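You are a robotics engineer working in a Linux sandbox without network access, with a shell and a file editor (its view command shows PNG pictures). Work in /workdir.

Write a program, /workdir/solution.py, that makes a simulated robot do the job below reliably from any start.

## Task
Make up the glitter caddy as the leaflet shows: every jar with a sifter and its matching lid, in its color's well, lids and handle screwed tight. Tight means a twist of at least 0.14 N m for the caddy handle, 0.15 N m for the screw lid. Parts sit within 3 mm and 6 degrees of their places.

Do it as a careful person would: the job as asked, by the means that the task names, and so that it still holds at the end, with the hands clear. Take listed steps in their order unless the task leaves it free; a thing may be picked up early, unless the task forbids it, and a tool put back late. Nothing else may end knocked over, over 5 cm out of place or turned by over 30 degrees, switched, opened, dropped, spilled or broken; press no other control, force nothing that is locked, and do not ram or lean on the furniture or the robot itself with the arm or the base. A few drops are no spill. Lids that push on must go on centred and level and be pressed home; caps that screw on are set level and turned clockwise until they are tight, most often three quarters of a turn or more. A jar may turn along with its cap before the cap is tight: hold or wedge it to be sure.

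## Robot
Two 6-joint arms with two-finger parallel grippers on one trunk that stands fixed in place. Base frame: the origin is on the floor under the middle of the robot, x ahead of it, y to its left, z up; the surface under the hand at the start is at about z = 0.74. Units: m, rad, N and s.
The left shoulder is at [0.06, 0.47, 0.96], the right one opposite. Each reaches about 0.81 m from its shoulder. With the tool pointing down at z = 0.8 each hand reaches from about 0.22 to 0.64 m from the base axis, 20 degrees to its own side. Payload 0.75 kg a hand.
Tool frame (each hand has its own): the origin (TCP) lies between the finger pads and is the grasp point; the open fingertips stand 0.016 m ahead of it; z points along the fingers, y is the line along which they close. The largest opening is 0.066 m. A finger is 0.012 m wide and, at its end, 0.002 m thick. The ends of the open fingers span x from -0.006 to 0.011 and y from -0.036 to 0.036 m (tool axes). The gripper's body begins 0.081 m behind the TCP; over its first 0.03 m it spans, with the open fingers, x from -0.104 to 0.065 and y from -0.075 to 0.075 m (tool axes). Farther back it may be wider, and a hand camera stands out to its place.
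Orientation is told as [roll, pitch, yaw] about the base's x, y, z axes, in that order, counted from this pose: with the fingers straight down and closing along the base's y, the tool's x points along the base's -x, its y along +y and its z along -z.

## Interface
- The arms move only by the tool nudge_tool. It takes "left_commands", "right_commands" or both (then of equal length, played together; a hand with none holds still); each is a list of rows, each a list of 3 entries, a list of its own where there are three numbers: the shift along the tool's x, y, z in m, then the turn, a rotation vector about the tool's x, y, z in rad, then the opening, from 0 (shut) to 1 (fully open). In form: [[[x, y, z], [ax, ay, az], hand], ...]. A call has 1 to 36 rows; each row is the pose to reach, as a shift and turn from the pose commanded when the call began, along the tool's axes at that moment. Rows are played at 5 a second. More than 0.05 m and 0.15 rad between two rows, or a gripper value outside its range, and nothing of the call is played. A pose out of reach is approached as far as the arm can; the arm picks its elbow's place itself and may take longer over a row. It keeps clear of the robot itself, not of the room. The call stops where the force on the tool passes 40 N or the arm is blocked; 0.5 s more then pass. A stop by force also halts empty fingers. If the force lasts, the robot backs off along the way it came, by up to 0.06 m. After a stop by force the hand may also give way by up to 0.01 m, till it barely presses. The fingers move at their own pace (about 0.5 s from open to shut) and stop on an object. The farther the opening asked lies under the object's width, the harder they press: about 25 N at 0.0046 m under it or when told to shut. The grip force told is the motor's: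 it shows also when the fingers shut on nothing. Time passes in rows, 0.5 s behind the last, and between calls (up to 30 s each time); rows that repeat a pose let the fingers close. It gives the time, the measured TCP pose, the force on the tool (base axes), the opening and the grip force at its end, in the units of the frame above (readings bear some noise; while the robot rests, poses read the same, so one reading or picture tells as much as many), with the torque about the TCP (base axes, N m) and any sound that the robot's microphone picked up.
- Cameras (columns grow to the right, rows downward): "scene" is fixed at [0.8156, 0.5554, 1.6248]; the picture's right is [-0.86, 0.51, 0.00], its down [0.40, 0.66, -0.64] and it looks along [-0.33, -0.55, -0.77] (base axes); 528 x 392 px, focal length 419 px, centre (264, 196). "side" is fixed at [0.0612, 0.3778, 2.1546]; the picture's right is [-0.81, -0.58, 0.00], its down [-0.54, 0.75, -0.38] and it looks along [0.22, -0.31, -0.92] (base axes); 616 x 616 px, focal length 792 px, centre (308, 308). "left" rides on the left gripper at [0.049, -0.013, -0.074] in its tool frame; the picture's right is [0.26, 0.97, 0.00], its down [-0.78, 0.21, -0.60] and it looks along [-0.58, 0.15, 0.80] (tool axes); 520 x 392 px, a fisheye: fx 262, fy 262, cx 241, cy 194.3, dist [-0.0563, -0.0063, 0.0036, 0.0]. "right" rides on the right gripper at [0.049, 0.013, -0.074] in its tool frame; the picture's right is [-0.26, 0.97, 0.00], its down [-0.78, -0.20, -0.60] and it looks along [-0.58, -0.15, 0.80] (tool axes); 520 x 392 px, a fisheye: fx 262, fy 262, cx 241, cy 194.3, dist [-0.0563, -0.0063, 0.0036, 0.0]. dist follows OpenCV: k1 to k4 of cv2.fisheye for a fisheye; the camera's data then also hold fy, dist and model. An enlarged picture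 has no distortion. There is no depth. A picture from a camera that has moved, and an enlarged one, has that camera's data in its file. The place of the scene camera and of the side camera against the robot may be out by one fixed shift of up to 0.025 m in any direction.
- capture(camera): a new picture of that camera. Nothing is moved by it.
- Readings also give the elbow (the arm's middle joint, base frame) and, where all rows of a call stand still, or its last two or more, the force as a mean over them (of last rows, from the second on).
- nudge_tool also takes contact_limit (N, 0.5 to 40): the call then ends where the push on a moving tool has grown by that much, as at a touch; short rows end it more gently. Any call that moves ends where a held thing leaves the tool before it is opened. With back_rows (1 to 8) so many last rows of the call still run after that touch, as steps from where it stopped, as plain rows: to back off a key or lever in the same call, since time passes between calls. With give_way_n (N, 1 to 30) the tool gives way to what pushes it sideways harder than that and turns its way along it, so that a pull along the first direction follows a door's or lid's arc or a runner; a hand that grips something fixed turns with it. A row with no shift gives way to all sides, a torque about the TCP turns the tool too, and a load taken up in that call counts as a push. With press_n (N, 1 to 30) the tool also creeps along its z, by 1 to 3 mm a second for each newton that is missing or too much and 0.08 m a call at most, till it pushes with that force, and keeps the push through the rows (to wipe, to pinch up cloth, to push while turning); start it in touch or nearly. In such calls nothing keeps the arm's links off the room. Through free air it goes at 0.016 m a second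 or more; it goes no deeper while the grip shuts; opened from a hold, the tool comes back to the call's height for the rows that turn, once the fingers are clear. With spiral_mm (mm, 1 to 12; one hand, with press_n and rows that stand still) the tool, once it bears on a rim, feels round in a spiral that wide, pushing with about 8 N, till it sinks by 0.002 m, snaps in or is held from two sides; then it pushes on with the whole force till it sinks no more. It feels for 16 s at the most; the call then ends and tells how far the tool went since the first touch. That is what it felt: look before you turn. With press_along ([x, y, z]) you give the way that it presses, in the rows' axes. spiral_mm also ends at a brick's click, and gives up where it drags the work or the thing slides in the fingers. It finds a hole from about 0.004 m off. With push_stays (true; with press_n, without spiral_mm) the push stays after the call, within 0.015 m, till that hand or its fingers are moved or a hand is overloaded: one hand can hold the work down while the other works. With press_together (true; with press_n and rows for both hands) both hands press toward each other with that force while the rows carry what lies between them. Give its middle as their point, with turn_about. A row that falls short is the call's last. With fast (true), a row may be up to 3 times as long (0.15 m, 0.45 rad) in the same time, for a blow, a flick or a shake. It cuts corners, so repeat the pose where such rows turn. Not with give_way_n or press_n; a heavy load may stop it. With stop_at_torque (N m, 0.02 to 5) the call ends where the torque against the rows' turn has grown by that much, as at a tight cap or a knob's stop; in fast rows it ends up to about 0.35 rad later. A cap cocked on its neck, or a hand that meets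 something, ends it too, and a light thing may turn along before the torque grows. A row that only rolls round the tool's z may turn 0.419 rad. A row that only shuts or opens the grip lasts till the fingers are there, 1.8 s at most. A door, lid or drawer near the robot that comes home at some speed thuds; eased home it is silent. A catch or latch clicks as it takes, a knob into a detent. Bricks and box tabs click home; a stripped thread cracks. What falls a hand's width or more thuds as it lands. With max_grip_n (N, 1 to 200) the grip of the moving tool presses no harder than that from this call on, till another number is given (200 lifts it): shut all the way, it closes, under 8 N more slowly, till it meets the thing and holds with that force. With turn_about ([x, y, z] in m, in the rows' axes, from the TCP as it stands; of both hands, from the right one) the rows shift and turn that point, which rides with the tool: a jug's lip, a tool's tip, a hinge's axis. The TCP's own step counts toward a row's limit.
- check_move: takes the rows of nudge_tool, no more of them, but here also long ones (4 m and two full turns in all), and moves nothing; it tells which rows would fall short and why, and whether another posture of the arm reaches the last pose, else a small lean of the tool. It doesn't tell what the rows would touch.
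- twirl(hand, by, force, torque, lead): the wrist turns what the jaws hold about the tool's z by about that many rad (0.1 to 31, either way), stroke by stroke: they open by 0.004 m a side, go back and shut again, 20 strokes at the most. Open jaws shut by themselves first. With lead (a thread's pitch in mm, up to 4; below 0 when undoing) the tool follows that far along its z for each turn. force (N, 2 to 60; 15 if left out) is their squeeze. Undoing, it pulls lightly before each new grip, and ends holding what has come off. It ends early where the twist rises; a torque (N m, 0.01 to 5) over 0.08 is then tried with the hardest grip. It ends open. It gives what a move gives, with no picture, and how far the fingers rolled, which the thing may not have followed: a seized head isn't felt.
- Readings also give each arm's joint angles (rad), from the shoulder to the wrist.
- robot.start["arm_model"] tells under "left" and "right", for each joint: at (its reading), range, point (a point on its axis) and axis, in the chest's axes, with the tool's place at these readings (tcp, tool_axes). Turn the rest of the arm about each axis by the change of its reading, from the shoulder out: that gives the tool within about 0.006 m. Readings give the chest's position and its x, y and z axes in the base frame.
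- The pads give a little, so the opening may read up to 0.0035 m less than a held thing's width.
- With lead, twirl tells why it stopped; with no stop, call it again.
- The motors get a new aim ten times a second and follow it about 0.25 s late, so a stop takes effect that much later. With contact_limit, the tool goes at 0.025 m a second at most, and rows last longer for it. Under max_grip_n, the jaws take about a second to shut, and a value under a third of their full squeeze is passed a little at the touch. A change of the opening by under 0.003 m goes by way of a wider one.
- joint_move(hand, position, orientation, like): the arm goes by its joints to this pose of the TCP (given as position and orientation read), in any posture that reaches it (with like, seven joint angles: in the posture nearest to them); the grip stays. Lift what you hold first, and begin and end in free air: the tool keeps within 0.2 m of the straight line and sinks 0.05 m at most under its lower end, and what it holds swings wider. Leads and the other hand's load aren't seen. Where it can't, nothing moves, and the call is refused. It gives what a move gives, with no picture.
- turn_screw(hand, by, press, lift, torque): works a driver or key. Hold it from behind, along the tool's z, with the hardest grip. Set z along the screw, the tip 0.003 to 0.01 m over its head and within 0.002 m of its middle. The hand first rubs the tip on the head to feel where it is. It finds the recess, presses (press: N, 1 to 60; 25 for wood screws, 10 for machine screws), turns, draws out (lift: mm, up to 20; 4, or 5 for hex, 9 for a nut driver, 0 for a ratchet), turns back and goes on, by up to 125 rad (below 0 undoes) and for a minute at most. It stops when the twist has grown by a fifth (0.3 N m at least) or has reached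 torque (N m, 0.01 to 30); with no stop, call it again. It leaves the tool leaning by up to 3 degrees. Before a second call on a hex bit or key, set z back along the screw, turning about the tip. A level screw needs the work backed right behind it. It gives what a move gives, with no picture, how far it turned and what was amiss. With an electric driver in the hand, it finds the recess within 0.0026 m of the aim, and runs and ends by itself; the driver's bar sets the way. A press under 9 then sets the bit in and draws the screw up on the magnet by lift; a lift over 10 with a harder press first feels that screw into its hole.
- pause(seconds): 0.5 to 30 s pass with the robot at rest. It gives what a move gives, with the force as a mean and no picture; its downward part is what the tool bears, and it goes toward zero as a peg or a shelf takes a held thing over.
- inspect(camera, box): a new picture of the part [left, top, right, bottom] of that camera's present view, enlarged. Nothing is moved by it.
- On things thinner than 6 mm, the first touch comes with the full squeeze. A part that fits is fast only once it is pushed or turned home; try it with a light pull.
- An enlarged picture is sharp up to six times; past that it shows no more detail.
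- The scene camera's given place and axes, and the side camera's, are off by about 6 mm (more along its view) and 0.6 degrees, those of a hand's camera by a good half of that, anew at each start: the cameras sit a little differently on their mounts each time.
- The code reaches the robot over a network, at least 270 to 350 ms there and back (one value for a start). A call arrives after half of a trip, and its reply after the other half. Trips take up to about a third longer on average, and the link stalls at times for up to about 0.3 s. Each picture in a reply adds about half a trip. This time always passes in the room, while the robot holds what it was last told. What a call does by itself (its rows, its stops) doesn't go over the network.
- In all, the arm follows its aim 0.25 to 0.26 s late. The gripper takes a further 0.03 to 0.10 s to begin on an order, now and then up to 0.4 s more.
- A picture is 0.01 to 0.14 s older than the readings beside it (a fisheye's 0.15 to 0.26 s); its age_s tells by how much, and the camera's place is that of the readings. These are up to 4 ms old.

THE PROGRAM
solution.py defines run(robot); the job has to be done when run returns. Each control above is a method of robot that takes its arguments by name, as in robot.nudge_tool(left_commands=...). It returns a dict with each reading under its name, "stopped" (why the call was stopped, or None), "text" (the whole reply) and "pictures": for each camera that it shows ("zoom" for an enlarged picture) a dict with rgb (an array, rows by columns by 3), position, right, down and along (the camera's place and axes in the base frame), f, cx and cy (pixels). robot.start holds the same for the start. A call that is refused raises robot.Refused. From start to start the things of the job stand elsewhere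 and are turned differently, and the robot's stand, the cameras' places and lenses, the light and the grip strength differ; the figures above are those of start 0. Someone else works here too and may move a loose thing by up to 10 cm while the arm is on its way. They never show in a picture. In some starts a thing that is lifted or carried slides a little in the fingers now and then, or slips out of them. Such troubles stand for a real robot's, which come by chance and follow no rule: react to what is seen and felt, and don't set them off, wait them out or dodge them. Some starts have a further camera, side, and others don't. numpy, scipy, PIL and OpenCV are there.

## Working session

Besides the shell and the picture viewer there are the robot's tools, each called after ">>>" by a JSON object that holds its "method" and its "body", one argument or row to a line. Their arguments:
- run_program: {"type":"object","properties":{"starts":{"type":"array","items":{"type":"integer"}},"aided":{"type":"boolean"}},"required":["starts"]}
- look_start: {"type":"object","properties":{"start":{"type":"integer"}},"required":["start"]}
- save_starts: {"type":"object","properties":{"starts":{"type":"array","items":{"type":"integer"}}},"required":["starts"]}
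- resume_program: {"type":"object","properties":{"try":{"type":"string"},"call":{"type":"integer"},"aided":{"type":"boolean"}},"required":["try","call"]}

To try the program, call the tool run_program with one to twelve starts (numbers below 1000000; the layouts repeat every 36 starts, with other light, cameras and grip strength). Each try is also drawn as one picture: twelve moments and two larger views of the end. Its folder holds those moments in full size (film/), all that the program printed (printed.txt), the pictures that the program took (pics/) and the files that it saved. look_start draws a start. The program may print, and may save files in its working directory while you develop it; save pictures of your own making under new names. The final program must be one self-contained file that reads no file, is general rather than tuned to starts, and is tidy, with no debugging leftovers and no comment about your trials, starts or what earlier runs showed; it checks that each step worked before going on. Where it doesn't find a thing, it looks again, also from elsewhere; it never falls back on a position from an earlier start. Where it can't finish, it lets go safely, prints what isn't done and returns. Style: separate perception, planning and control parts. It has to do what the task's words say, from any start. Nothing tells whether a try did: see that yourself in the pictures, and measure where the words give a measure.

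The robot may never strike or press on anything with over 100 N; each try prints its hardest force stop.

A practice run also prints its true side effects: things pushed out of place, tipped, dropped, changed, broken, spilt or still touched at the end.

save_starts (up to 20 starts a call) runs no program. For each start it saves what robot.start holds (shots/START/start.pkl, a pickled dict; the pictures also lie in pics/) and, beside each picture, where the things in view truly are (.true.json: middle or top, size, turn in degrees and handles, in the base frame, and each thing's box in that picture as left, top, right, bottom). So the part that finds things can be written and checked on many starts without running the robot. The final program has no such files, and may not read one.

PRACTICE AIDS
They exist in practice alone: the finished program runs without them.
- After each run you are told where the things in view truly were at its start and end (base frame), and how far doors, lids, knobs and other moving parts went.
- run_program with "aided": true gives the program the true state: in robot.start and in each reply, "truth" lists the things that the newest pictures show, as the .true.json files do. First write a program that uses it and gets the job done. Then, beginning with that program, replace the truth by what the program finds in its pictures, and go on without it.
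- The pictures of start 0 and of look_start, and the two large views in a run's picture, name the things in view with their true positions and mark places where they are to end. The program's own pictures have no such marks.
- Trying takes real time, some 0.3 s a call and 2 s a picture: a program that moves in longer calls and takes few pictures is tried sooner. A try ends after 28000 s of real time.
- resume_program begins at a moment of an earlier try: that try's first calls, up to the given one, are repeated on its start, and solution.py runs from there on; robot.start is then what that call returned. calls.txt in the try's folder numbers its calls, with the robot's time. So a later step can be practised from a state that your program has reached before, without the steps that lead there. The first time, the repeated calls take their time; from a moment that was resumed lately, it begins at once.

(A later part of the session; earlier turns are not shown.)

```bash
cd /workdir && ls && wc -l src/*.py && cat src/80_work.py
```

```text
__pycache__
build.sh
exp
inject_off.py
log.txt
pics
resume.txt
runs
shots
solution.py
src
start0
tools
view
    18 src/00_head.py
   107 src/10_geometry.py
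   109 src/20_parts.py
    26 src/22_gripper.py
   109 src/30_view.py
   207 src/32_fit.py
   130 src/36_table.py
    17 src/37_caddy.py
   248 src/38_locate.py
    93 src/44_calibration.py
    86 src/50_chain.py
   314 src/60_plan.py
   209 src/70_arm.py
   170 src/75_scout.py
   257 src/80_work.py
    78 src/90_job.py
  2178 total
# ======================================================================
# Control: handling the parts
# ======================================================================

@dataclass(frozen=True)
class Thread:
    catch: float  # the height over the seat at which it catches
    strokes: int  # of the wrist, after the first, till it is home
    torque: float
    press: float  # keeps the jar or the caddy from turning along in the last twist
    pace: float  # of that twist, in rad a row


@dataclass(frozen=True)
class Fitting:
    """How a part goes into its place; heights are over its seat."""
    rim: float  # where it lands if it is far off centre
    stages: tuple  # the heights to aim for in turn, each with the one that has to be reached
    bare: float  # how much of its foot the fingers have to leave free
    thread: Thread = None


FITTINGS = {
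    JAR: Fitting(0.017, ((0.011, 0.015), (0.0, 0.005)), 0.012),
    SIFTER: Fitting(0.0056, ((-0.001, 0.0027),), 0.0033),
    LID: Fitting(0.021, ((0.015, 0.019), (0.0035, 0.0075)), 0.0, Thread(0.005, 1, 0.15, 21.0, 0.03)),
    HANDLE: Fitting(0.012, ((0.006, 0.01),), 0.07, Thread(0.004, 4, 0.14, 8.0, 0.015)),
}


class Handler:
    """Picks parts up, sets them down or in, and screws them tight."""

    START_ROLL = -2.6

    def __init__(self, hands, world, planner, scout):
        self.hands, self.world, self.planner, self.scout = hands, world, planner, scout
        self.subject = None  # the part that was last worked on, or None for the caddy

    def transfer(self, part, keep_out=None):
        """Takes a part to its seat or, where one grasp can't do that, to a better spot."""
        self.subject, thread = part, FITTINGS[part.shape].thread
        self.scout.locate(part)
        if thread and self.world.sits(part, thread.catch):
            part.placed = True
        elif self.world.sits(part):
            self.world.settle(part)
        else:
            self._carry(part, keep_out)

    def _carry(self, part, keep_out):
        plan = self.planner.transfer(part, keep_out)
        if plan is None:
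            raise Setback(f"the {part} is out of reach")
        if keep_out is None and (blocker := self.planner.blocker(part, plan.grasp)):
            inward = unit(level(self.hands.arms[plan.grasp.side].chain.shoulder - part.pose.p))
            self.transfer(blocker, [self.world.caddy.p, part.pose.p, part.pose.p + 0.06 * inward])
            return
        arm = self.pick(part, plan.grasp)
        if not plan.seats:
            self.put_down(arm, plan.goal)
        elif FITTINGS[part.shape].thread:
            self.start_thread(arm)
        else:
            self.set_in(arm)

    def pick(self, part, grasp):
        """Looks at a part from close by, then grasps and lifts it."""
        arm = self.hands.take(grasp.side)
        arm.opening = 1.0
        self.planner.failed.append(grasp.tool)
        self.hands.travel(arm, grasp.tool @ STAND_OFF @ Pose(p=[0.02 * (grasp.tool.z[2] < -0.95), 0, 0]))
        self.scout.spot(arm, part)
        self._close_on(arm, part.shape, grasp.hold, brought_to(grasp.tool, grasp.hold, part.pose), grasp.gap)
        arm.hold = arm.first_hold = centred(arm.pose.inverse() @ part.pose, part.shape)
        arm.load = part
        arm.move(arm.pose.raised(LIFT))
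        self.planner.failed.clear()
        self.scout.check_hold(arm)
        return arm

    def _close_on(self, arm, shape, hold, grasp, gap=None):
        if norm(arm.pose.p - grasp.p) > 0.03:
            arm.opening = (gap or open_gap(shape, hold, ROOM_TO_GRASP)) / FULL_GAP
            arm.move(grasp.shifted(-0.037 * grasp.z))
        arm.line_up(grasp.shifted(-0.001 * grasp.z), grasp.z, 0.0012)
        arm.move(grasp, 0.01)
        if norm(arm.pose.p - grasp.p) > 0.012:
            self.planner.failed += [grasp] * 3
            arm.move(grasp @ STAND_OFF)
            raise Setback(f"the way to the {shape.name} is blocked")
        arm.grip(0.0)
        if not arm.holds(shape.width(hold)):
            raise Setback(f"the fingers missed the {shape.name}")

    def _bring_over(self, arm, goal, height):
        """Carries the load up to the goal, and looks at it again if it has slid on the way.

        Returns a picture of both and the tool's pose at the goal."""
        part = arm.load
        foot, obstacles = goal.p - UP * part.shape.depth(goal.z), Obstacles(self.world, part, *self.world.under(part))
        for closeness in (0.45, 0.15, 0.3):
            roll = self.START_ROLL if FITTINGS[part.shape].thread else arm.joints[5]
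            stance = self.planner.release(part, arm.side, arm.hold, goal, obstacles, roll)
            if stance is None or stance.cost > 2 * Planner.TOLERABLE:
                raise Setback(f"the {part} can't be set down as it is held")
            self.planner.failed.append(stance.tool)
            self.hands.travel(arm, peeping_pose(arm.eye, stance.tool.raised(height), foot, closeness))
            self.planner.failed.pop()
            view = arm.zoom([foot, part.spot], 0.04)
            if self.scout.check_hold(arm, view):
                break
        return view, stance.tool

    def put_down(self, arm, goal):
        """Sets the load on the mat."""
        part = arm.load
        _, tool = self._bring_over(arm, goal, 0.04)
        tool = brought_to(tool, arm.hold, goal)
        arm.move(tool.raised(0.012))
        arm.move(tool.raised(max(-0.001, MAT_TOP - np.min((tool @ finger_skins(arm.gap))[..., 2]))), 0.006)
        self._leave(arm)
        self.scout.spot(arm, part)

    def _leave(self, arm):
        arm.let_go()
        arm.move(arm.pose.raised(LIFT))

    def insert(self, arm):
        """Lowers the load into or onto its seat, with a new look each time that it lands on a rim."""
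        world, part = self.world, arm.load
        fitting, under = FITTINGS[part.shape], world.under(part)
        top = max([other.cloud[:, 2].max() for other in world.parts if other.placed] + [world.caddy.p[2] + STUD.length])
        for shift in (np.zeros(3), np.zeros(3), *0.001 * circle(3)):
            seat = world.seat(part)
            view, tool = self._bring_over(arm, seat, top + 0.014 + part.shape.length / 2 - seat.p[2])
            askew = norm(arm.hold.z[:2]) > 0.08 or norm(level(arm.hold @ (UP * part.shape.grip))) > 0.0045
            bare = np.min(arm.hold.inverse() @ finger_skins(arm.gap) @ UP) + part.shape.length / 2
            if bare < fitting.bare or (askew and fitting.thread):
                raise Setback(f"the {part} sits badly in the fingers")
            self.scout.check_caddy([view])
            if under:
                self.scout.centre(view, under[-1])
                shift = shift + 0.6 * level(under[-1].pose.p - under[0].pose.p)
            if self._lower(arm, brought_to(tool, arm.hold, world.seat(part).shifted(shift))):
                return
        self.clear(arm)
        self.subject = under[-1] if under else None  # what it goes into may be out of place
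        if under:
            under[-1].lose()
        raise Setback(f"the {part} didn't go in")

    def _lower(self, arm, home):
        """Lowers the load past each rim in turn; False, and back above them, if it landed on one."""
        fitting, foot = FITTINGS[arm.load.shape], arm.hold @ (-UP * arm.load.shape.length / 2)
        arm.move(home.raised(max(arm.pose.p[2] - home.p[2] - 0.004, fitting.rim + 0.012)))
        arm.line_up(home.raised(fitting.rim + 0.001), -UP, 0.0006, foot)
        for aim, limit in fitting.stages:
            arm.move(home.raised(aim), 0.005)
            if arm.pose.p[2] - home.p[2] > limit:
                arm.move(home.raised(fitting.rim + 0.01))
                return False
        return True

    def set_in(self, arm):
        """Puts a jar or a sifter in its place."""
        self.insert(arm)
        self._finish(arm)

    def _finish(self, arm):
        part = arm.load
        self._leave(arm)
        part.pose = self.world.seat(part)
        self.scout.confirm([arm.zoom(part.ends, 0.05)], [part])

    def start_thread(self, arm):
        self.insert(arm)
        arm.load.placed = True
        self._run_down(arm)
        arm.let_go()

    @staticmethod
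    def _run_down(arm):
        """One long, light stroke; True if the thread came home with a rise of the torque."""
        return arm.twist(4.8, 0.145, 4.0, 0.12)

    def tighten(self, part):
        """Runs a lid or the handle home, stroke by stroke, and twists it tight."""
        arm, thread = self.hands.take(SCREWING_SIDE), FITTINGS[part.shape].thread
        self.subject = part
        for stroke in range(1, thread.strokes + 7):
            self._take_anew(arm, part)
            if not self._run_down(arm) and stroke < thread.strokes:
                arm.let_go()
                continue
            margin = np.interp(stroke - thread.strokes, [0, 1, 4], [0.04, 0.025, 0.015])
            met = arm.twist(0.38, thread.pace, min(thread.press, 0.8 * arm.squeeze), thread.torque + margin)
            slid = part.pose.p[2] < self.world.seat(part).p[2] - 0.01  # then the fingers may be turning the jar instead
            if met and not slid:
                self._finish(arm)
                return
            self._leave(arm)
            part.pose = self.world.seat(part)
        raise Setback(f"the {part} didn't get tight")

    def _take_anew(self, arm, part):
        """Grips a part on its thread with the wrist wound back."""
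        world, hold = self.world, holding(part.shape, 0.0)
        if norm(arm.pose @ hold.p - part.pose.p) < 0.02:
            arm.roll_to(self.START_ROLL)
        else:
            obstacles = Obstacles(world, part, *world.under(part))
            stance = self.planner.release(part, arm.side, hold, Pose(p=part.pose.p), obstacles, self.START_ROLL)
            if stance is None:
                raise Setback(f"the {part} is out of reach")
            self.hands.travel(arm, stance.tool.raised(0.045))
        self.scout.measure([arm.zoom(part.ends, 0.036)], part)
        if part.pose.p[2] > world.seat(part).p[2] + FITTINGS[part.shape].thread.catch + 0.003:
            part.placed = False
            arm.move(arm.pose.raised(LIFT))
            raise Setback(f"the {part} hasn't caught its thread")
        self._close_on(arm, part.shape, hold, brought_to(arm.pose, hold, Pose(p=part.pose.p)))
        arm.load, arm.hold = part, hold

    def drag_caddy(self, station):
        """Slides the caddy over the mat by its stud."""
        world, arm = self.world, self.hands.take(SCREWING_SIDE)
        self.subject = None
        stud, obstacles = Pose(p=world.caddy.p + UP * STUD.length / 2), Obstacles(world, STUD, above=0.0)
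        stances = [best_stance(arm.chain, STUD, stud, holding(STUD, slant), ROOM_TO_GRASP, obstacles) for slant in SLANTS]
        stance = min(filter(None, stances), key=lambda stance: stance.cost, default=None)
        if stance is None:
            raise Setback("the caddy is out of reach")
        self.hands.travel(arm, stance.tool.shifted(-0.08 * stance.tool.z))
        self.scout.check_caddy([arm.zoom(world.caddy.p, CADDY_RADIUS)])
        grasp = stance.tool.shifted(level(world.caddy.p - stud.p))
        self._close_on(arm, STUD, stance.tool.inverse() @ stud, grasp)
        for share in (0.9, 1.0):
            arm.move(grasp.shifted(share * level(station - world.caddy.p)), 0.012)
        world.move_caddy(world.caddy.shifted(level(arm.pose.p - grasp.p)))
        arm.relax()
        self._leave(arm)
        self.scout.find_caddy_again(arm)

    def clear(self, arm):
        """Empties a hand after a setback, without dropping anything, and lifts it away."""
        if arm.load and not arm.load.placed:
            arm.move(arm.pose.raised(0.02))
            self.scout.check_hold(arm)
            goal = self.planner.put_down(arm.load, arm.side, arm.hold)
            if goal is None:
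                raise Setback(f"there is no place to put the {arm.load} down")
            self.put_down(arm, goal)
        elif arm.opening == 0.0:
            self._leave(arm)
```

```bash
cd /workdir && cat src/90_job.py && cat src/70_arm.py
```

```text
# ======================================================================
# Control: the job
# ======================================================================

class Job:
    TRIES = 22  # steps and recoveries for each part, and for the caddy

    def __init__(self, robot):
        self.world = World()
        self.hands = Hands(robot, self.world)
        self.planner = Planner(self.world, {side: arm.chain for side, arm in self.hands.arms.items()})
        self.scout = Scout(self.hands, self.world)
        self.handler = Handler(self.hands, self.world, self.planner, self.scout)
        self.tries = Counter()

    def assemble(self):
        while self.world.mat is None:
            self._attempt("first look", self.scout.get_bearings)
        self._attempt("first look", self.scout.find, self.world.parts)
        self._keep_caddy_in_reach()
        sequence = self.planner.sequence()
        while True:
            if part := next((part for part in sequence if not part.done), None):
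                self._keep_caddy_in_reach()
                self._attempt(part, self.handler.tighten if part.placed else self.handler.transfer, part)
            elif self._attempt("last look", self.scout.check_result):
                return

    def wind_up(self):
        """Puts down whatever is still held and takes the hands away."""
        for step in (self.handler.clear, self.hands.park):
            for _ in range(3):
                with suppress(Setback):
                    step(self.hands.working)
                    break

    def _keep_caddy_in_reach(self):
        while not (self.planner.caddy_in_reach() or any(part.placed for part in self.world.parts)):
            self._attempt("caddy", self._fetch_caddy)

    def _fetch_caddy(self):
        track = self.planner.caddy_track()
        for part in self.planner.in_the_way(track):
            self.handler.transfer(part, track)
        if not self.planner.in_the_way(track):
            self.handler.drag_caddy(track[-1])

    def _attempt(self, subject, step, *arguments):
        """Takes a step and tells whether it worked; if not, gets ready for another try."""
        self.tries[subject] += 1
        if self.tries[subject] > self.TRIES:
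            raise Setback(f"too many tries with the {subject}")
        try:
            step(*arguments)
            return True
        except Setback:
            self._attempt(subject, self._recover)
            return False

    def _recover(self):
        world, arm, part = self.world, self.hands.working, self.handler.subject
        if world.mat is None:
            return
        site = world.caddy.p if part is None or part.whereabouts is None else part.whereabouts
        self.handler.clear(arm)
        if norm(level(site - world.caddy.p)) < 2 * CADDY_RADIUS:
            self.scout.find_caddy_again(arm)
        self.scout.look_round(arm, level(site) + UP * MAT_TOP)


def run(robot):
    job = Job(robot)
    try:
        job.assemble()
    except Setback as setback:
        print(f"Stopped: {setback}. Not done:", ", ".join(str(part) for part in job.world.parts if not part.done))
    finally:
        job.wind_up()
# ======================================================================
# Control: the arms
# ======================================================================

class Setback(Exception):
    """A step didn't work out; it can be tried again after a new look."""


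class Arm:
    """Moves one hand through true poses, allowing for its joints' offsets, sag and friction."""

    ROWS_PER_CALL = 36

    def __init__(self, robot, side):
        self.robot, self.side = robot, side
        self.chain = Chain(robot.start["arm_model"][side], np.round(robot.start["chest position"], 3))
        self.eye = HandEye(self.chain)
        self.opening = 1.0
        self.command = None  # the motors' aim
        self.adrift = True  # the aim is lost after a stop or a move by feel
        self.load = None  # the part in the hand
        self.hold = self.first_hold = None  # its pose in the tool's frame, now and when it was picked up
        self._read(robot.start)
        self.lens = self.eye.view(robot.start["pictures"][side], self.motors, self.gap)

    @property
    def joints(self):
        return self.motors + self.eye.offsets

    @property
    def pose(self):
        return self.chain.forward(self.joints)

    def _read(self, reply):
        turn = Rotation.from_euler("xyz", reply[f"{self.side}_orientation"]).as_matrix()
        self._stand_at(self.chain.inverse(Pose(turn @ TOOL_DOWN, reply[f"{self.side}_position"])))
        self.gap = reply[f"{self.side}_finger_gap"]
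        self.squeeze = reply[f"{self.side}_finger_force"]

    def _stand_at(self, motors):
        self.motors = motors
        if self.load:
            self.load.pose = self.pose @ self.hold

    def _call(self, name, **arguments):
        try:
            return getattr(self.robot, name)(**arguments)
        except self.robot.Refused as reason:
            self.adrift = True
            raise Setback(f"the robot refused a call: {reason}") from reason

    def _nudge(self, steps, **feel):
        """Plays rows of six numbers and returns why they were stopped, if they were."""
        rows = [[step[:3].tolist(), step[3:].tolist(), self.opening] for step in steps]
        reply = self._call("nudge_tool", **{f"{self.side}_commands": rows}, **feel)
        self._read(self._call("pause", seconds=1.0) if reply["stopped"] and not feel else reply)
        stopped = reply["stopped"] or ("a pose was out of reach" if "out of reach" in reply["text"] else "")
        self.adrift |= bool(feel or stopped)
        if self.load and not self.holds(self.load.shape.width(self.hold)):
            part, self.load = self.load, None
            if not part.placed:
                part.lose()
            raise Setback(f"the {part} slipped out of the fingers")
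        return stopped

    def _lag_limits(self, motors):
        """How far each joint trails its command while its angle rises, and while it falls."""
        load = norm((self.chain.links(motors)[2][3] - self.chain.shoulder)[:2]) / 0.52
        return (np.radians([-0.1, 1.3 * load - 0.85, 0.0, -0.12, -0.15, -0.15]),
                np.radians([0.1, 1.9 * load**2, 0.4, 0.12, 0.25, 0.1]))

    def _commands(self, path):
        """Motor commands that take up each joint's slack along a path of true joint angles."""
        motors, (least, most) = self.motors, self._lag_limits(self.motors)
        lag = np.clip(motors - self.command, least - 0.012, most + 0.012)  # any more is a push on something
        for joints in path:
            change = np.clip(joints - self.eye.offsets, *self.chain.ends.T) - motors
            motors = motors + change
            slack = np.where(change > 0, *self._lag_limits(motors)) - lag
            rate = np.where(slack * change < 0, 5.0, 0.1) * np.abs(change)
            lag = lag + np.clip(slack, -rate, rate)
            yield motors - lag

    def relax(self):
        """Aims the motors so that the hand stays where it is without pushing."""
        self.command = self.motors - np.mean(self._lag_limits(self.motors), axis=0)
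        aim, sign = self.chain.forward(self.command), self.chain.handedness
        with suppress(Setback):  # refused close to the robot's body; the next move tries again
            reply = self._call("joint_move", hand=self.side, position=aim.p.tolist(),
                               orientation=Rotation.from_matrix(aim.R @ TOOL_DOWN).as_euler("xyz").tolist(),
                               like=np.insert(self.command * [sign, 1, 1, sign, 1, sign], 2, 0.0).tolist())
            self._read(reply)
            self.adrift = bool(reply["stopped"])

    def follow(self, path, stride=0.04):
        """Goes through true joint angles and eases into the last."""
        if self.adrift:
            self.relax()
        stops = [self.command]
        for command in self._commands(path):
            stops += joint_steps(stops[-1], command, 0.04)
        poses = [self.chain.forward(stop) for stop in stops]
        steps = np.array([a.step_to(b) for a, b in zip(poses, poses[1:])])
        lengths = np.maximum(np.linalg.norm(steps[:, :3], axis=1) / stride, np.linalg.norm(steps[:, 3:], axis=1) / 0.135)
        marks = np.r_[0, np.cumsum(lengths + 1e-6)]
        to_go = np.r_[np.arange(0.9, marks[-1], 1.0)[::-1], [d for d in (0.35, 0.1) if d < marks[-1]], 0]
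        rows = list(np.column_stack([np.interp(marks[-1] - to_go, marks, joint) for joint in np.transpose(stops)]))
        while rows:
            aim = self.chain.forward(self.command)
            steps = [aim.step_to(self.chain.forward(row)) for row in rows[:self.ROWS_PER_CALL]]
            steps = list(itertools.takewhile(lambda step: norm(step[3:]) < 2.0, steps))
            self.command, rows = rows[len(steps) - 1], rows[len(steps):]
            if stopped := self._nudge(steps):
                raise Setback(stopped)

    def move(self, pose, stride=0.02):
        self.follow(self.chain.line(self.pose, self.chain.nearest(pose)), stride)

    def swing(self, joints):
        self.follow(joint_steps(self.joints, joints, 0.1))

    def line_up(self, pose, way, tolerance, point=PAD):
        """Creeps along a way up to a pose, till a point of the tool is on that line or the way is blocked."""
        self.move(pose.shifted(-0.008 * way))
        for distance in (0.006, 0.004, 0.003, 0.002, 0.001, 0.0):
            miss = self.pose @ point - pose @ point
            if norm(np.cross(miss, way)) < tolerance or norm(miss) > 0.018:
                return
            self.move(pose.shifted(-distance * way), 0.01)

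    def grip(self, gap):
        self.opening = min(1.0, gap / FULL_GAP)
        self._nudge([np.zeros(6)] * 2)

    def holds(self, width):
        return 0.65 * width < self.gap < width + 0.002

    def let_go(self):
        if self.adrift:
            self.relax()
        part, self.load = self.load, None
        self.grip(open_gap(part.shape, self.hold, ROOM_TO_LEAVE) if part else self.gap + 2 * ROOM_TO_GRASP)

    def roll_to(self, roll):
        """Rolls the open hand on the spot."""
        if self.adrift:
            self.relax()
        angles = joint_steps(0.0, roll - self.joints[5], 0.4)
        self.command = self.command + np.eye(6)[5] * angles[-1]
        self._nudge([np.eye(6)[5] * angle for angle in angles])

    def twist(self, angle, pace, press, torque):
        """Presses on the load and turns it clockwise by up to the angle; True if the torque was met."""
        if self.adrift:
            self.relax()
        start, pivot = self.load.pose, level(self.hold.p)
        angles = np.r_[np.zeros(2), np.arange(pace, min(angle, self.chain.limits[5, 1] - self.motors[5]), pace)]
        steps = [np.r_[pivot - rotation(UP * angle) @ pivot, UP * angle] for angle in angles]
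        stopped = self._nudge(steps, press_n=press, stop_at_torque=torque)
        if self.load.pose.p[2] > start.p[2] + 0.005:  # the robot has backed off, with all that hangs on the thread
            self.move(brought_to(self.pose, self.hold, start), 0.005)
        return "torque" in stopped

    def zoom(self, points, radius):
        """An enlarged picture of what lies within the radius of some points."""
        lens, points = self.lens, np.atleast_2d(points)
        lens.pose = self.pose @ self.eye.mount
        pixels, radii = lens.project(points), np.array([[radius * lens.scale(point)] for point in points])
        low, high = np.min(pixels - radii, axis=0), np.max(pixels + radii, axis=0)
        half = min(np.max(high - low), lens.height) / 2
        middle = np.clip((low + high) / 2, half, np.array([lens.width, lens.height]) - half)
        reply = self._call("inspect", camera=self.side, box=[int(v) for v in np.r_[middle - half, middle + half]])
        view = self.eye.view(reply["pictures"]["zoom"], self.motors, self.gap)
        self._stand_at(view.motors)
        return view


class Hands:
    """Both arms; only one at a time works over the table."""

    def __init__(self, robot, world):
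        self.world = world
        self.arms = {side: Arm(robot, side) for side in SIDES}
        self.working = self.arms[SCREWING_SIDE]

    def take(self, side):
        for arm in self.arms.values():
            if arm.side != side:
                self.park(arm)
        self.working = self.arms[side]
        return self.working

    def take_nearest(self, point):
        return self.take(min(SIDES, key=lambda side: norm(point - self.arms[side].chain.shoulder)))

    def park(self, arm):
        rest = resting_pose(arm.chain)
        if norm(arm.pose.p - rest.p) > 0.03:
            self.travel(arm, rest)

    def travel(self, arm, goal):
        goal = arm.chain.nearest(goal)
        if self.world.mat is None:
            arm.swing(arm.chain.inverse(goal))
            return
        points = np.r_[gripper_points(FULL_GAP), arm.hold @ arm.load.shape.skin(0.012) if arm.load else [PAD]]
        arm.follow(route(arm.chain, arm.joints, goal, points, Obstacles.for_travel(self.world, arm.load)))
```

```bash
cd /workdir && cat src/75_scout.py && cat src/38_locate.py
```

```text
# ======================================================================
# Control: looking
# ======================================================================

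class Scout:
    """Takes the hands' cameras where they are needed and keeps the world up to date."""

    SWEEPS = {"right": [(0.36, -0.1), (0.36, -0.32), (0.36, -0.54), (0.63, -0.54), (0.63, -0.32), (0.63, -0.1)],
              "left": [(0.36, 0.38), (0.63, 0.38), (0.63, 0.12), (0.36, 0.12)]}

    def __init__(self, hands, world):
        self.hands, self.world = hands, world

    def look(self, arm, point, distance, radius, slant=0.2, swing=0.0):
        arm.opening = 1.0
        self.hands.travel(arm, viewpoint(arm.chain, arm.eye.mount, point, distance, slant, swing))
        return arm.zoom(point, radius)

    def sweep(self, side, swing=0.0):
        """Pictures of all of the table on one side."""
        arm = self.hands.take(side)
        return [self.look(arm, np.array([x, y + 0.1 * swing, MAT_TOP]), 0.42, 0.23, swing=swing) for x, y in self.SWEEPS[side]]

    def get_bearings(self):
        """Finds out where the hands and their cameras truly are, and what lies where."""
        for swing in (0.0, 0.5, -0.5):
            views, sightings = [], []
            for side in SIDES:
                swept = self.sweep(side, swing)
                self.hands.working.eye.balance(swept)
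                views += swept
                sightings += self._tour(self.hands.working, [view for view, _ in sightings[-1:]] or swept)
            if len(sightings) >= 10:
                self.world.caddy, misses = calibrate([arm.eye for arm in self.hands.arms.values()], sightings)
                if max(misses) < 0.002:
                    break
        if self.world.caddy is None:
            raise Setback("the caddy wasn't found")
        views = [view.eye.corrected(view) for view in views]
        self.world.mat = Mat(views)
        for arm in self.hands.arms.values():
            arm.chain.wall = self.world.mat.corner[1] - TABLE_BORDER
        self._take_stock(views)

    def _tour(self, arm, views):
        """Sightings of the caddy, which is somewhere in the views, from telling postures."""
        caddy = max(map(find_caddy, views), key=lambda fit: fit.support * fit.visible)
        sightings = []
        for joints in calibration_postures(arm.eye, caddy.pose.p, 6) if caddy.support > 0.4 else ():
            arm.swing(joints)
            for radius in (0.135, 0.3):
                view = arm.zoom(caddy.pose.p, radius)
                fit = find_caddy(view)
                if fit.support > 0.55 and fit.visible > 0.7:
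                    sightings.append((view, view.pose.inverse() @ fit.pose))
                    break
        return sightings

    def _take_stock(self, views):
        self.world.find_parts(views)
        self.world.clutter = find_clutter(views, self.world.mat, self.world.clouds())

    def find(self, parts):
        """Looks all over the table, from new angles each time, till these parts are found."""
        for swing in (0.6, -0.6, 0.0):
            if all(part.pose for part in parts):
                return
            first = self.hands.working.side
            self._take_stock([view for side in sorted(SIDES, key=lambda side: side != first) for view in self.sweep(side, swing)])

    def _views_round(self, arm, point, distance, radius):
        return [self.look(arm, point, distance, radius, slant, swing) for slant, swing in ((0.55, 0.8), (0.05, 0.0), (0.55, -0.8))]

    def look_round(self, arm, point, distance=0.3, radius=0.17):
        """Looks at the surroundings of a point from three sides."""
        self.world.find_parts(self._views_round(arm, point, distance, radius))

    def examine(self, part):
        """Finds out afresh, from close by, how a part lies."""
        part.lose()
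        self.look_round(self.hands.take_nearest(part.last_spot), part.last_spot, 0.24, 0.06 + 0.6 * part.shape.length)

    def locate(self, part):
        """Makes sure that it is known how a part lies, well enough to plan its grasp."""
        if not part.pose and part.last_spot is not None and self.world.over_caddy(part.last_spot):
            self.examine(part)
        self.find([part])
        if part.pose and self.world.is_awkward(part):
            self.examine(part)
        if not part.pose:
            raise Setback(f"the {part} wasn't found")

    def spot(self, arm, part):
        """Makes sure from close by where a loose part is."""
        view, spread = arm.zoom(part.ends, 0.04), freedom(0.003, 0.0015, 0.03, 0.03)
        fit, upturned = (fit_near([view], self.world.edges(part, pose), pose, spread, around(0.008, 0.002))
                         for pose in (part.pose, part.pose.upturned()))
        if self.world.over_caddy(part.pose.p) and fit.length < 0.06:
            return  # hidden behind its neighbours, but it has just been examined
        if upturned.support > max(fit.support + 0.08, PLAIN[part.shape]):
            part.pose = upturned.pose
            raise Setback(f"the {part} lies the other way up")
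        self._update(part, fit, SEEN[part.shape] * (0.9 if self.world.is_awkward(part) else 1.15))

    @staticmethod
    def _update(part, fit, least):
        if fit.support < least:
            part.lose()
            raise Setback(f"the {part} isn't where it was")
        part.pose = fit.pose

    def check_hold(self, arm, view=None):
        """Updates where the load sits between the fingers; True if it is plainly about where it was."""
        part, before = arm.load, arm.load.ends
        views = self.world.unringed([view or arm.zoom(part.ends, 0.04)], part, part.pose.p)
        fit = max((fit_held(part, views, arm.pose, hold) for hold in {arm.first_hold, arm.hold}), key=lambda fit: fit.worth)
        if fit.support > HELD:
            part.pose, arm.hold = fit.pose, arm.pose.inverse() @ fit.pose
        return fit.support > SEEN[part.shape] and max(map(norm, part.ends - before)) < 0.005

    def check_caddy(self, views):
        """Follows small shifts of the caddy."""
        world = self.world
        fit = fit_near(views, unhidden(ring_edges, world.caddy, world.covers(world.caddy.p)), world.caddy,
                       freedom(0.003, 0.0, yaw=0.04), around(0.006, yaw=0.08))
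        if fit.support < 0.45:
            raise Setback("the caddy isn't where it was")
        world.move_caddy(fit.pose)

    def find_caddy_again(self, arm):
        world = self.world
        for distance, swing in ((0.28, 0.0), (0.42, 0.6), (0.42, -0.6)):
            view = self.look(arm, world.caddy.p, distance, 0.6 * distance, swing=swing)
            rough = find_caddy(view).pose
            starts = world.caddy, Pose(rotation(UP * bearing(rough.R[:, 0])), [*rough.p[:2], world.caddy.p[2]])
            edges = unhidden(ring_edges, world.caddy, [part for part in world.parts if part.placed])
            fit = max((fit_near([view], edges, start, freedom(0.008, 0.0, yaw=0.1), around(0.012, yaw=0.12))
                       for start in starts), key=lambda fit: fit.support)
            if fit.support > 0.55:
                world.move_caddy(fit.pose)
                return
        raise Setback("the caddy wasn't found")

    def centre(self, view, part):
        """Updates where a placed part stands within the play of its seat."""
        start = self.world.seat(part) if part.shape is JAR else part.pose
        fit = fit_edges([view], self.world.edges(part, start), start, freedom(0.001, 0.0), (0.0035, 0.002))
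        self._update(part, fit, -1.0 if part.shape is JAR else HELD)  # from above, a jar hardly stands out from its ring

    def measure(self, views, part):
        """Updates the pose of a part that has been let go at its seat."""
        self._update(part, self.world.fit_seated(part, views, part.pose.p), SEATED[part.shape])

    def confirm(self, views, parts):
        """Counts parts as done if the pictures show them in their places."""
        self.check_caddy(views)
        for part in parts:
            self.measure(views, part)
            if not self.world.sits(part):
                part.lose()
                raise Setback(f"the {part} doesn't sit in its place")
            self.world.settle(part)

    def check_result(self):
        """Has a last look at the finished caddy."""
        world, arm = self.world, self.hands.working
        self.find_caddy_again(arm)
        self.confirm(self._views_round(arm, world.caddy.p + UP * 0.04, 0.27, 0.12), [*world.lids, world.handle])


# ======================================================================
# Perception: where a part is
# ======================================================================

SEEN = {JAR: 0.38, SIFTER: 0.52, LID: 0.63, HANDLE: 0.42}  # the least support of a loose part
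PLAIN = {JAR: 0.6, SIFTER: 0.7, LID: 0.74, HANDLE: 0.55}  # with this much, nothing else is tried
SEATED = {JAR: 0.55, SIFTER: 0.72, LID: 0.57, HANDLE: 0.38}  # the least support of a part at its seat
HELD = 0.28  # the least support of a part in the fingers' shade
PROUD = {JAR: 0.006, SIFTER: 0.0028, LID: 0.0035, HANDLE: 0.0045}  # a part that seems higher over its seat isn't in it


def views_of(views, spot):
    """The sharpest few of the views that show a spot from above."""
    ring = spot + 0.012 * circle(6)
    showing = [view for view in views if view.shows_clearly(view.project(ring)).mean() > 0.6 and unit(view.pose.p - spot)[2] > 0.55]
    return sorted(showing, key=lambda view: norm(view.pose.p - spot) / view.f)[:4]


def fit_loose(part, views, world, spot):
    """The pose of a loose part near a spot: upright, tilted on the mat's edge, or any other way up."""
    shape, best = part.shape, Fit(Pose(p=spot), 0.0, 0.0)
    views, rise, covers = world.unringed(views, part, spot), 0.04 * world.over_caddy(spot), world.covers(spot, part)

    def refined(pose, tilt):
        fit = fit_edges(views, unhidden(part.edges, pose, covers), pose, freedom(0.005, 0.002, tilt, tilt), (0.007, 0.005, 0.003))
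        fit.support -= world.doubt(part, fit.pose)
        return fit

    for tilts, count in (((0.0,), 1), ((0.25, 0.55), 4), ((0.9, 1.55, 2.7, math.pi), 6)) if views else ():
        axes = [leaning(tilt, way) for tilt in tilts for way in circle(1 + round(22 * math.sin(tilt)))]
        starts = [world.rest(part, axis, spot - shape.bulk * axis).raised(rise) for axis in axes]
        rough = [search(views, part.edges, start, around(0.016, rise, 0.004), 0.002, 1)[0] for start in starts]
        likeliest = [pose for _, pose in sorted(rough, key=lambda entry: -entry[0])[:count]]
        fits = [refined(way, 0.15 * (count > 1)) for pose in likeliest for way in (pose, pose.upturned())]
        best = max([best, *fits], key=lambda fit: fit.worth)
        if best.support > PLAIN[shape] and (count > 1 or not world.on_edge(part, best.pose)):
            break
    return best


def fit_near(views, edges_from, start, spread, steps):
    """The best fit at a pose or, where the pictures say so, at one of the steps away from it."""
    def merit(fit):
        step = np.r_[fit.pose.p - start.p, np.cross(start.z, fit.pose.z)]
        surprise = np.sum(np.linalg.lstsq(np.transpose(spread), step, rcond=None)[0] ** 2)
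        return (fit.support - 0.2) * fit.length / max(fits[0].length, 0.05) - 0.008 * min(surprise, 18)

    starts = [start] + [pose for _, pose in search(views, edges_from, start, steps, 0.0006, 4)]
    fits = [fit_edges(views, edges_from, pose, spread, (0.0035, 0.002)) for pose in starts]
    return max(fits, key=merit)


def centred(hold, shape):
    """A part's pose in the tool's frame once the closing fingers have squared it up."""
    if by_the_faces(hold):
        return Pose.along(hold.z * [0, 1, 0], hold.p * [1, 0, 1])
    axis = unit(hold.z * [1, 0, 1])
    return Pose.along(axis, hold @ (UP * shape.grip) * [1, 0, 1] - shape.grip * axis)


def fit_held(part, views, tool, hold):
    """Where a part sits between the fingers; it may have slid, sunk, or swung about the pads."""
    start, closing = tool @ hold, tool.R[:, 1]
    shifts = np.c_[tool.R.T, np.zeros((3, 3))] * [[0.0017], [0.0008], [0.0015]]
    turns = np.array([0.06 * closing, (0.05 if part.shape is HANDLE else 0.015) * np.cross(closing, start.z)])
    spread = np.r_[shifts, np.c_[np.cross(turns, start.p - tool @ PAD), turns]]
    sinking = 0.002 * unit(closing * closing[2] - UP)
    slips = lattice((np.r_[np.cross(sinking, closing), 0, 0, 0], -5, 5), (spread[3], -7, 7),
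                    (np.r_[sinking, 0, 0, 0], -4, int(min(0.034, 0.75 * part.shape.length) / 0.002)))
    return fit_near(views, part.edges, start, spread, slips)


def unhidden(edges_from, pose, covers):
    """A model's edges without what the covering parts hide of it at about this pose."""
    def edges(eye):
        left = edges_from(eye)
        for cover in covers:
            left = [edge.clear_of(eye, cover.shape, pose.inverse() @ cover.pose) for edge in left]
        return left
    return edges


class World:
    """What is known of the table, the caddy and the parts."""

    def __init__(self):
        self.jars = [Part(JAR, colour, colour) for colour in COLOURS]
        self.sifters = [Part(SIFTER, "white", colour) for colour in COLOURS]
        self.lids = [Part(LID, colour, colour) for colour in COLOURS]
        self.handle = Part(HANDLE, "brown")
        self.parts = [*self.lids, *self.jars, *self.sifters, self.handle]
        self.caddy = self.mat = None
        self.clutter = np.zeros(Grid.SHAPE)

    @property
    def loose(self):
        return [part for part in self.parts if part.pose and not part.placed]

    def others(self, *without):
        return [part for part in self.parts if part.pose and part not in without]

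    def under(self, part):
        """The parts that this one goes on, the lowest first."""
        shapes = {SIFTER: (JAR,), LID: (JAR, SIFTER)}.get(part.shape, ())
        return [other for other in self.parts if other.well == part.well and other.shape in shapes]

    def seat(self, part):
        """Where a part belongs."""
        base = self.caddy @ well_centre(part.well) if part.well else self.caddy.p
        for jar in self.under(part)[:1]:
            base = (jar.pose if jar.placed else self.seat(jar)).p
        return Pose(p=base + UP * part.shape.seat)

    def sits(self, part, slack=0.0):
        """Whether a part is in its place, or at most the slack above it, as far as a picture can tell."""
        miss = self.seat(part).inverse() @ part.pose
        return norm(miss.p[:2]) < 0.008 and miss.p[2] < slack + PROUD[part.shape] and miss.z[2] > 0.994

    def settle(self, part):
        part.pose = Pose(p=[*part.pose.p[:2], self.seat(part).p[2]])
        part.placed = part.done = True

    def is_awkward(self, part):
        """Whether it takes more than one picture to tell how a part lies."""
        return part.pose.z[2] < 0.995 or self.on_edge(part, part.pose) or self.over_caddy(part.pose.p)

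    def move_caddy(self, pose):
        for part in self.parts:
            if part.placed:
                part.pose = pose @ self.caddy.inverse() @ part.pose
        self.caddy = pose

    def clouds(self, *without):
        middles = [np.zeros(3), *map(well_centre, COLOURS)]
        caddy = [PETAL.skin(0.002) + middle - UP * CADDY_HEIGHT / 2 for middle in middles]
        caddy += [STUD.skin(0.002) + UP * STUD.length / 2] * (STUD not in without)
        return [self.caddy @ cloud for cloud in caddy] + [part.cloud for part in self.others(*without)]

    def heights(self, *without):
        """The top of the ground, the caddy or a part over each cell."""
        heights, points = self.mat.ground.copy(), np.concatenate(self.clouds(*without))
        np.maximum.at(heights, Grid.index(points), points[:, 2])
        return heights

    def covers(self, point, *without):
        """The parts near enough to hide something at this point."""
        return [part for part in self.others(*without) if norm(level(part.pose.p - point)) < 0.16]

    def edges(self, part, pose):
        """The edges of a part at this pose that its neighbours and, for a jar, its well leave in sight."""
        covers = self.covers(pose.p, part, *self.under(part))
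        if part.shape is JAR and norm(pose.p - self.seat(part).p) < 0.02:
            covers.append(Part(PETAL, None, pose=Pose(p=self.caddy @ well_centre(part.well) - UP * CADDY_HEIGHT / 2)))
        return unhidden(part.edges, pose, covers)

    def unringed(self, views, part, point):
        """For a jar near the caddy: the views without the edge of its ring, which is easily taken for its outline."""
        if part.shape is not JAR or norm(level(point - self.caddy.p)) > 1.6 * CADDY_RADIUS:
            return views
        band = self.caddy @ (well_centre(part.paint) + np.multiply.outer([RING_RADIUS, RING_RADIUS + 0.006], circle(48)))
        return [view.without(band) for view in views]

    def fit_seated(self, part, views, point):
        """The pose of a part near a point at its seat; it may stand high or askew."""
        start = Pose(p=point)
        return fit_near(self.unringed(views, part, point), self.edges(part, start), start,
                        freedom(0.002, 0.003, 0.04), around(0.006, 0.008))

    def rest(self, part, axis, point):
        """The pose of a part that stands on the ground with this axis, its middle over the point."""
        shape = part.shape
        low = point + shape.radius * unit(level(axis)) * axis[2] - axis * shape.length / 2 * abs(axis[2])
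        return Pose.along(axis, [*point[:2], Grid.at(self.mat.ground, low) + shape.depth(axis)])

    def on_edge(self, part, pose):
        return -part.shape.radius - 0.01 < Grid.at(self.mat.margin, pose.p) < 0.008

    def floor(self, points):
        """The height of the table, the mat, the caddy or a well's bottom under each point, the lower one near an edge."""
        local = level(self.caddy.inverse() @ points)
        from_well = np.min([np.linalg.norm(local - well_centre(colour), axis=-1) for colour in COLOURS], axis=0)
        inside = np.minimum(from_well, np.linalg.norm(local, axis=-1)) < PETAL.radius - 0.004
        return np.where(inside, self.caddy.p[2] - WELL_DEPTH * (from_well < WELL_RADIUS + 0.004), Grid.at(self.mat.ground, points))

    def doubt(self, part, pose):
        """How much speaks against a part resting at this pose, in terms of support."""
        skin = pose @ part.shape.skin(0.005)
        gap = np.min(skin[:, 2] - self.floor(skin))
        wall = pose @ part.shape.skin(0.005, ends=False)
        overlaps = [other.shape.penetration(other.pose.inverse() @ wall) for other in self.others() if other.placed]
        misfit = max(-gap, 0.0 if self.over_caddy(pose.p) else gap, *overlaps)
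        overhanging = 0.004 - part.shape.body[0, 0] < Grid.at(self.mat.margin, pose.p) < -0.003
        unsteady = overhanging if pose.z[2] > 0.9999 else not self.on_edge(part, pose)
        return 20 * max(0.0, misfit - 0.005) + 0.04 * unsteady + 0.06 * (pose.z[2] < -0.5)

    def over_caddy(self, point):
        return norm(level(point - self.caddy.p)) < CADDY_RADIUS

    def find_parts(self, views):
        """Forgets the loose parts that the views show to be gone, and looks for all that are missing."""
        for part in self.loose:
            fit = fit_edges(views_of(views, part.spot), self.edges(part, part.pose), part.pose, freedom(0.002, 0.001), (0.005, 0.003))
            if fit.visible > 0.8 and fit.support < 0.7 * SEEN[part.shape]:
                part.lose()
        missing = [part for part in self.parts if not part.pose]
        spots = find_spots(views, sorted({part.paint for part in missing}), self.caddy.p) if missing else {}

        @cache
        def fit_at(shape, paint, spot):
            return fit_loose(Part(shape, paint), views_of(views, np.array(spot)), self, np.array(spot))

        for part in missing:
            fits = []
            for fit in itertools.chain(self._fits_at_seat(part, views),
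                                       (fit_at(part.shape, part.paint, tuple(spot)) for spot in self._likely(part, spots[part.paint]))):
                if fit.support > SEEN[part.shape] and fit.visible > 0.9 and self._vacant(part, fit.pose.p):
                    fits.append(fit)
                    if fit.support > PLAIN[part.shape] and not self.over_caddy(fit.pose.p):
                        break
            if fits:
                part.pose = max(fits, key=lambda fit: fit.worth).pose

    def _fits_at_seat(self, part, views):
        """A part that went missing over the caddy may well be in its place."""
        seat = self.seat(part).p
        if part.last_spot is not None and self.over_caddy(part.last_spot):
            fit = self.fit_seated(part, views_of(views, seat), seat)
            if fit.pose.p[2] > seat[2] - 0.0025:
                yield fit

    def _likely(self, part, spots):
        """The spots worth a closer look; on the caddy only for a part that has gone missing."""
        spots = [spot for spot in spots if self._vacant(part, spot)]
        likely = [spot for spot in spots if not self.over_caddy(spot)][:5 if part.shape is SIFTER else 3]
        if part.last_spot is not None:
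            likely += [part.last_spot, *[spot for spot in spots if self.over_caddy(spot)][:3]]
            likely += [self.caddy @ well_centre(part.well) + UP * 0.02] if part.well else []
        return likely

    def _vacant(self, part, point):
        """Whether a part can be at this point: on the open table or the caddy, and not where another is known to be."""
        in_the_open = (Grid.at(self.mat.openness, point) > (0.1 if part.shape is HANDLE else 0.3)
                       and Grid.at(self.mat.margin, point) > -TABLE_BORDER)
        return ((in_the_open or self.over_caddy(point))
                and all(norm(level(point - other.spot)) > 0.028 for other in self.loose)
                and all(norm(point - other.pose.p) > 0.014 for other in self.others(*self.under(part)) if other.placed))
```

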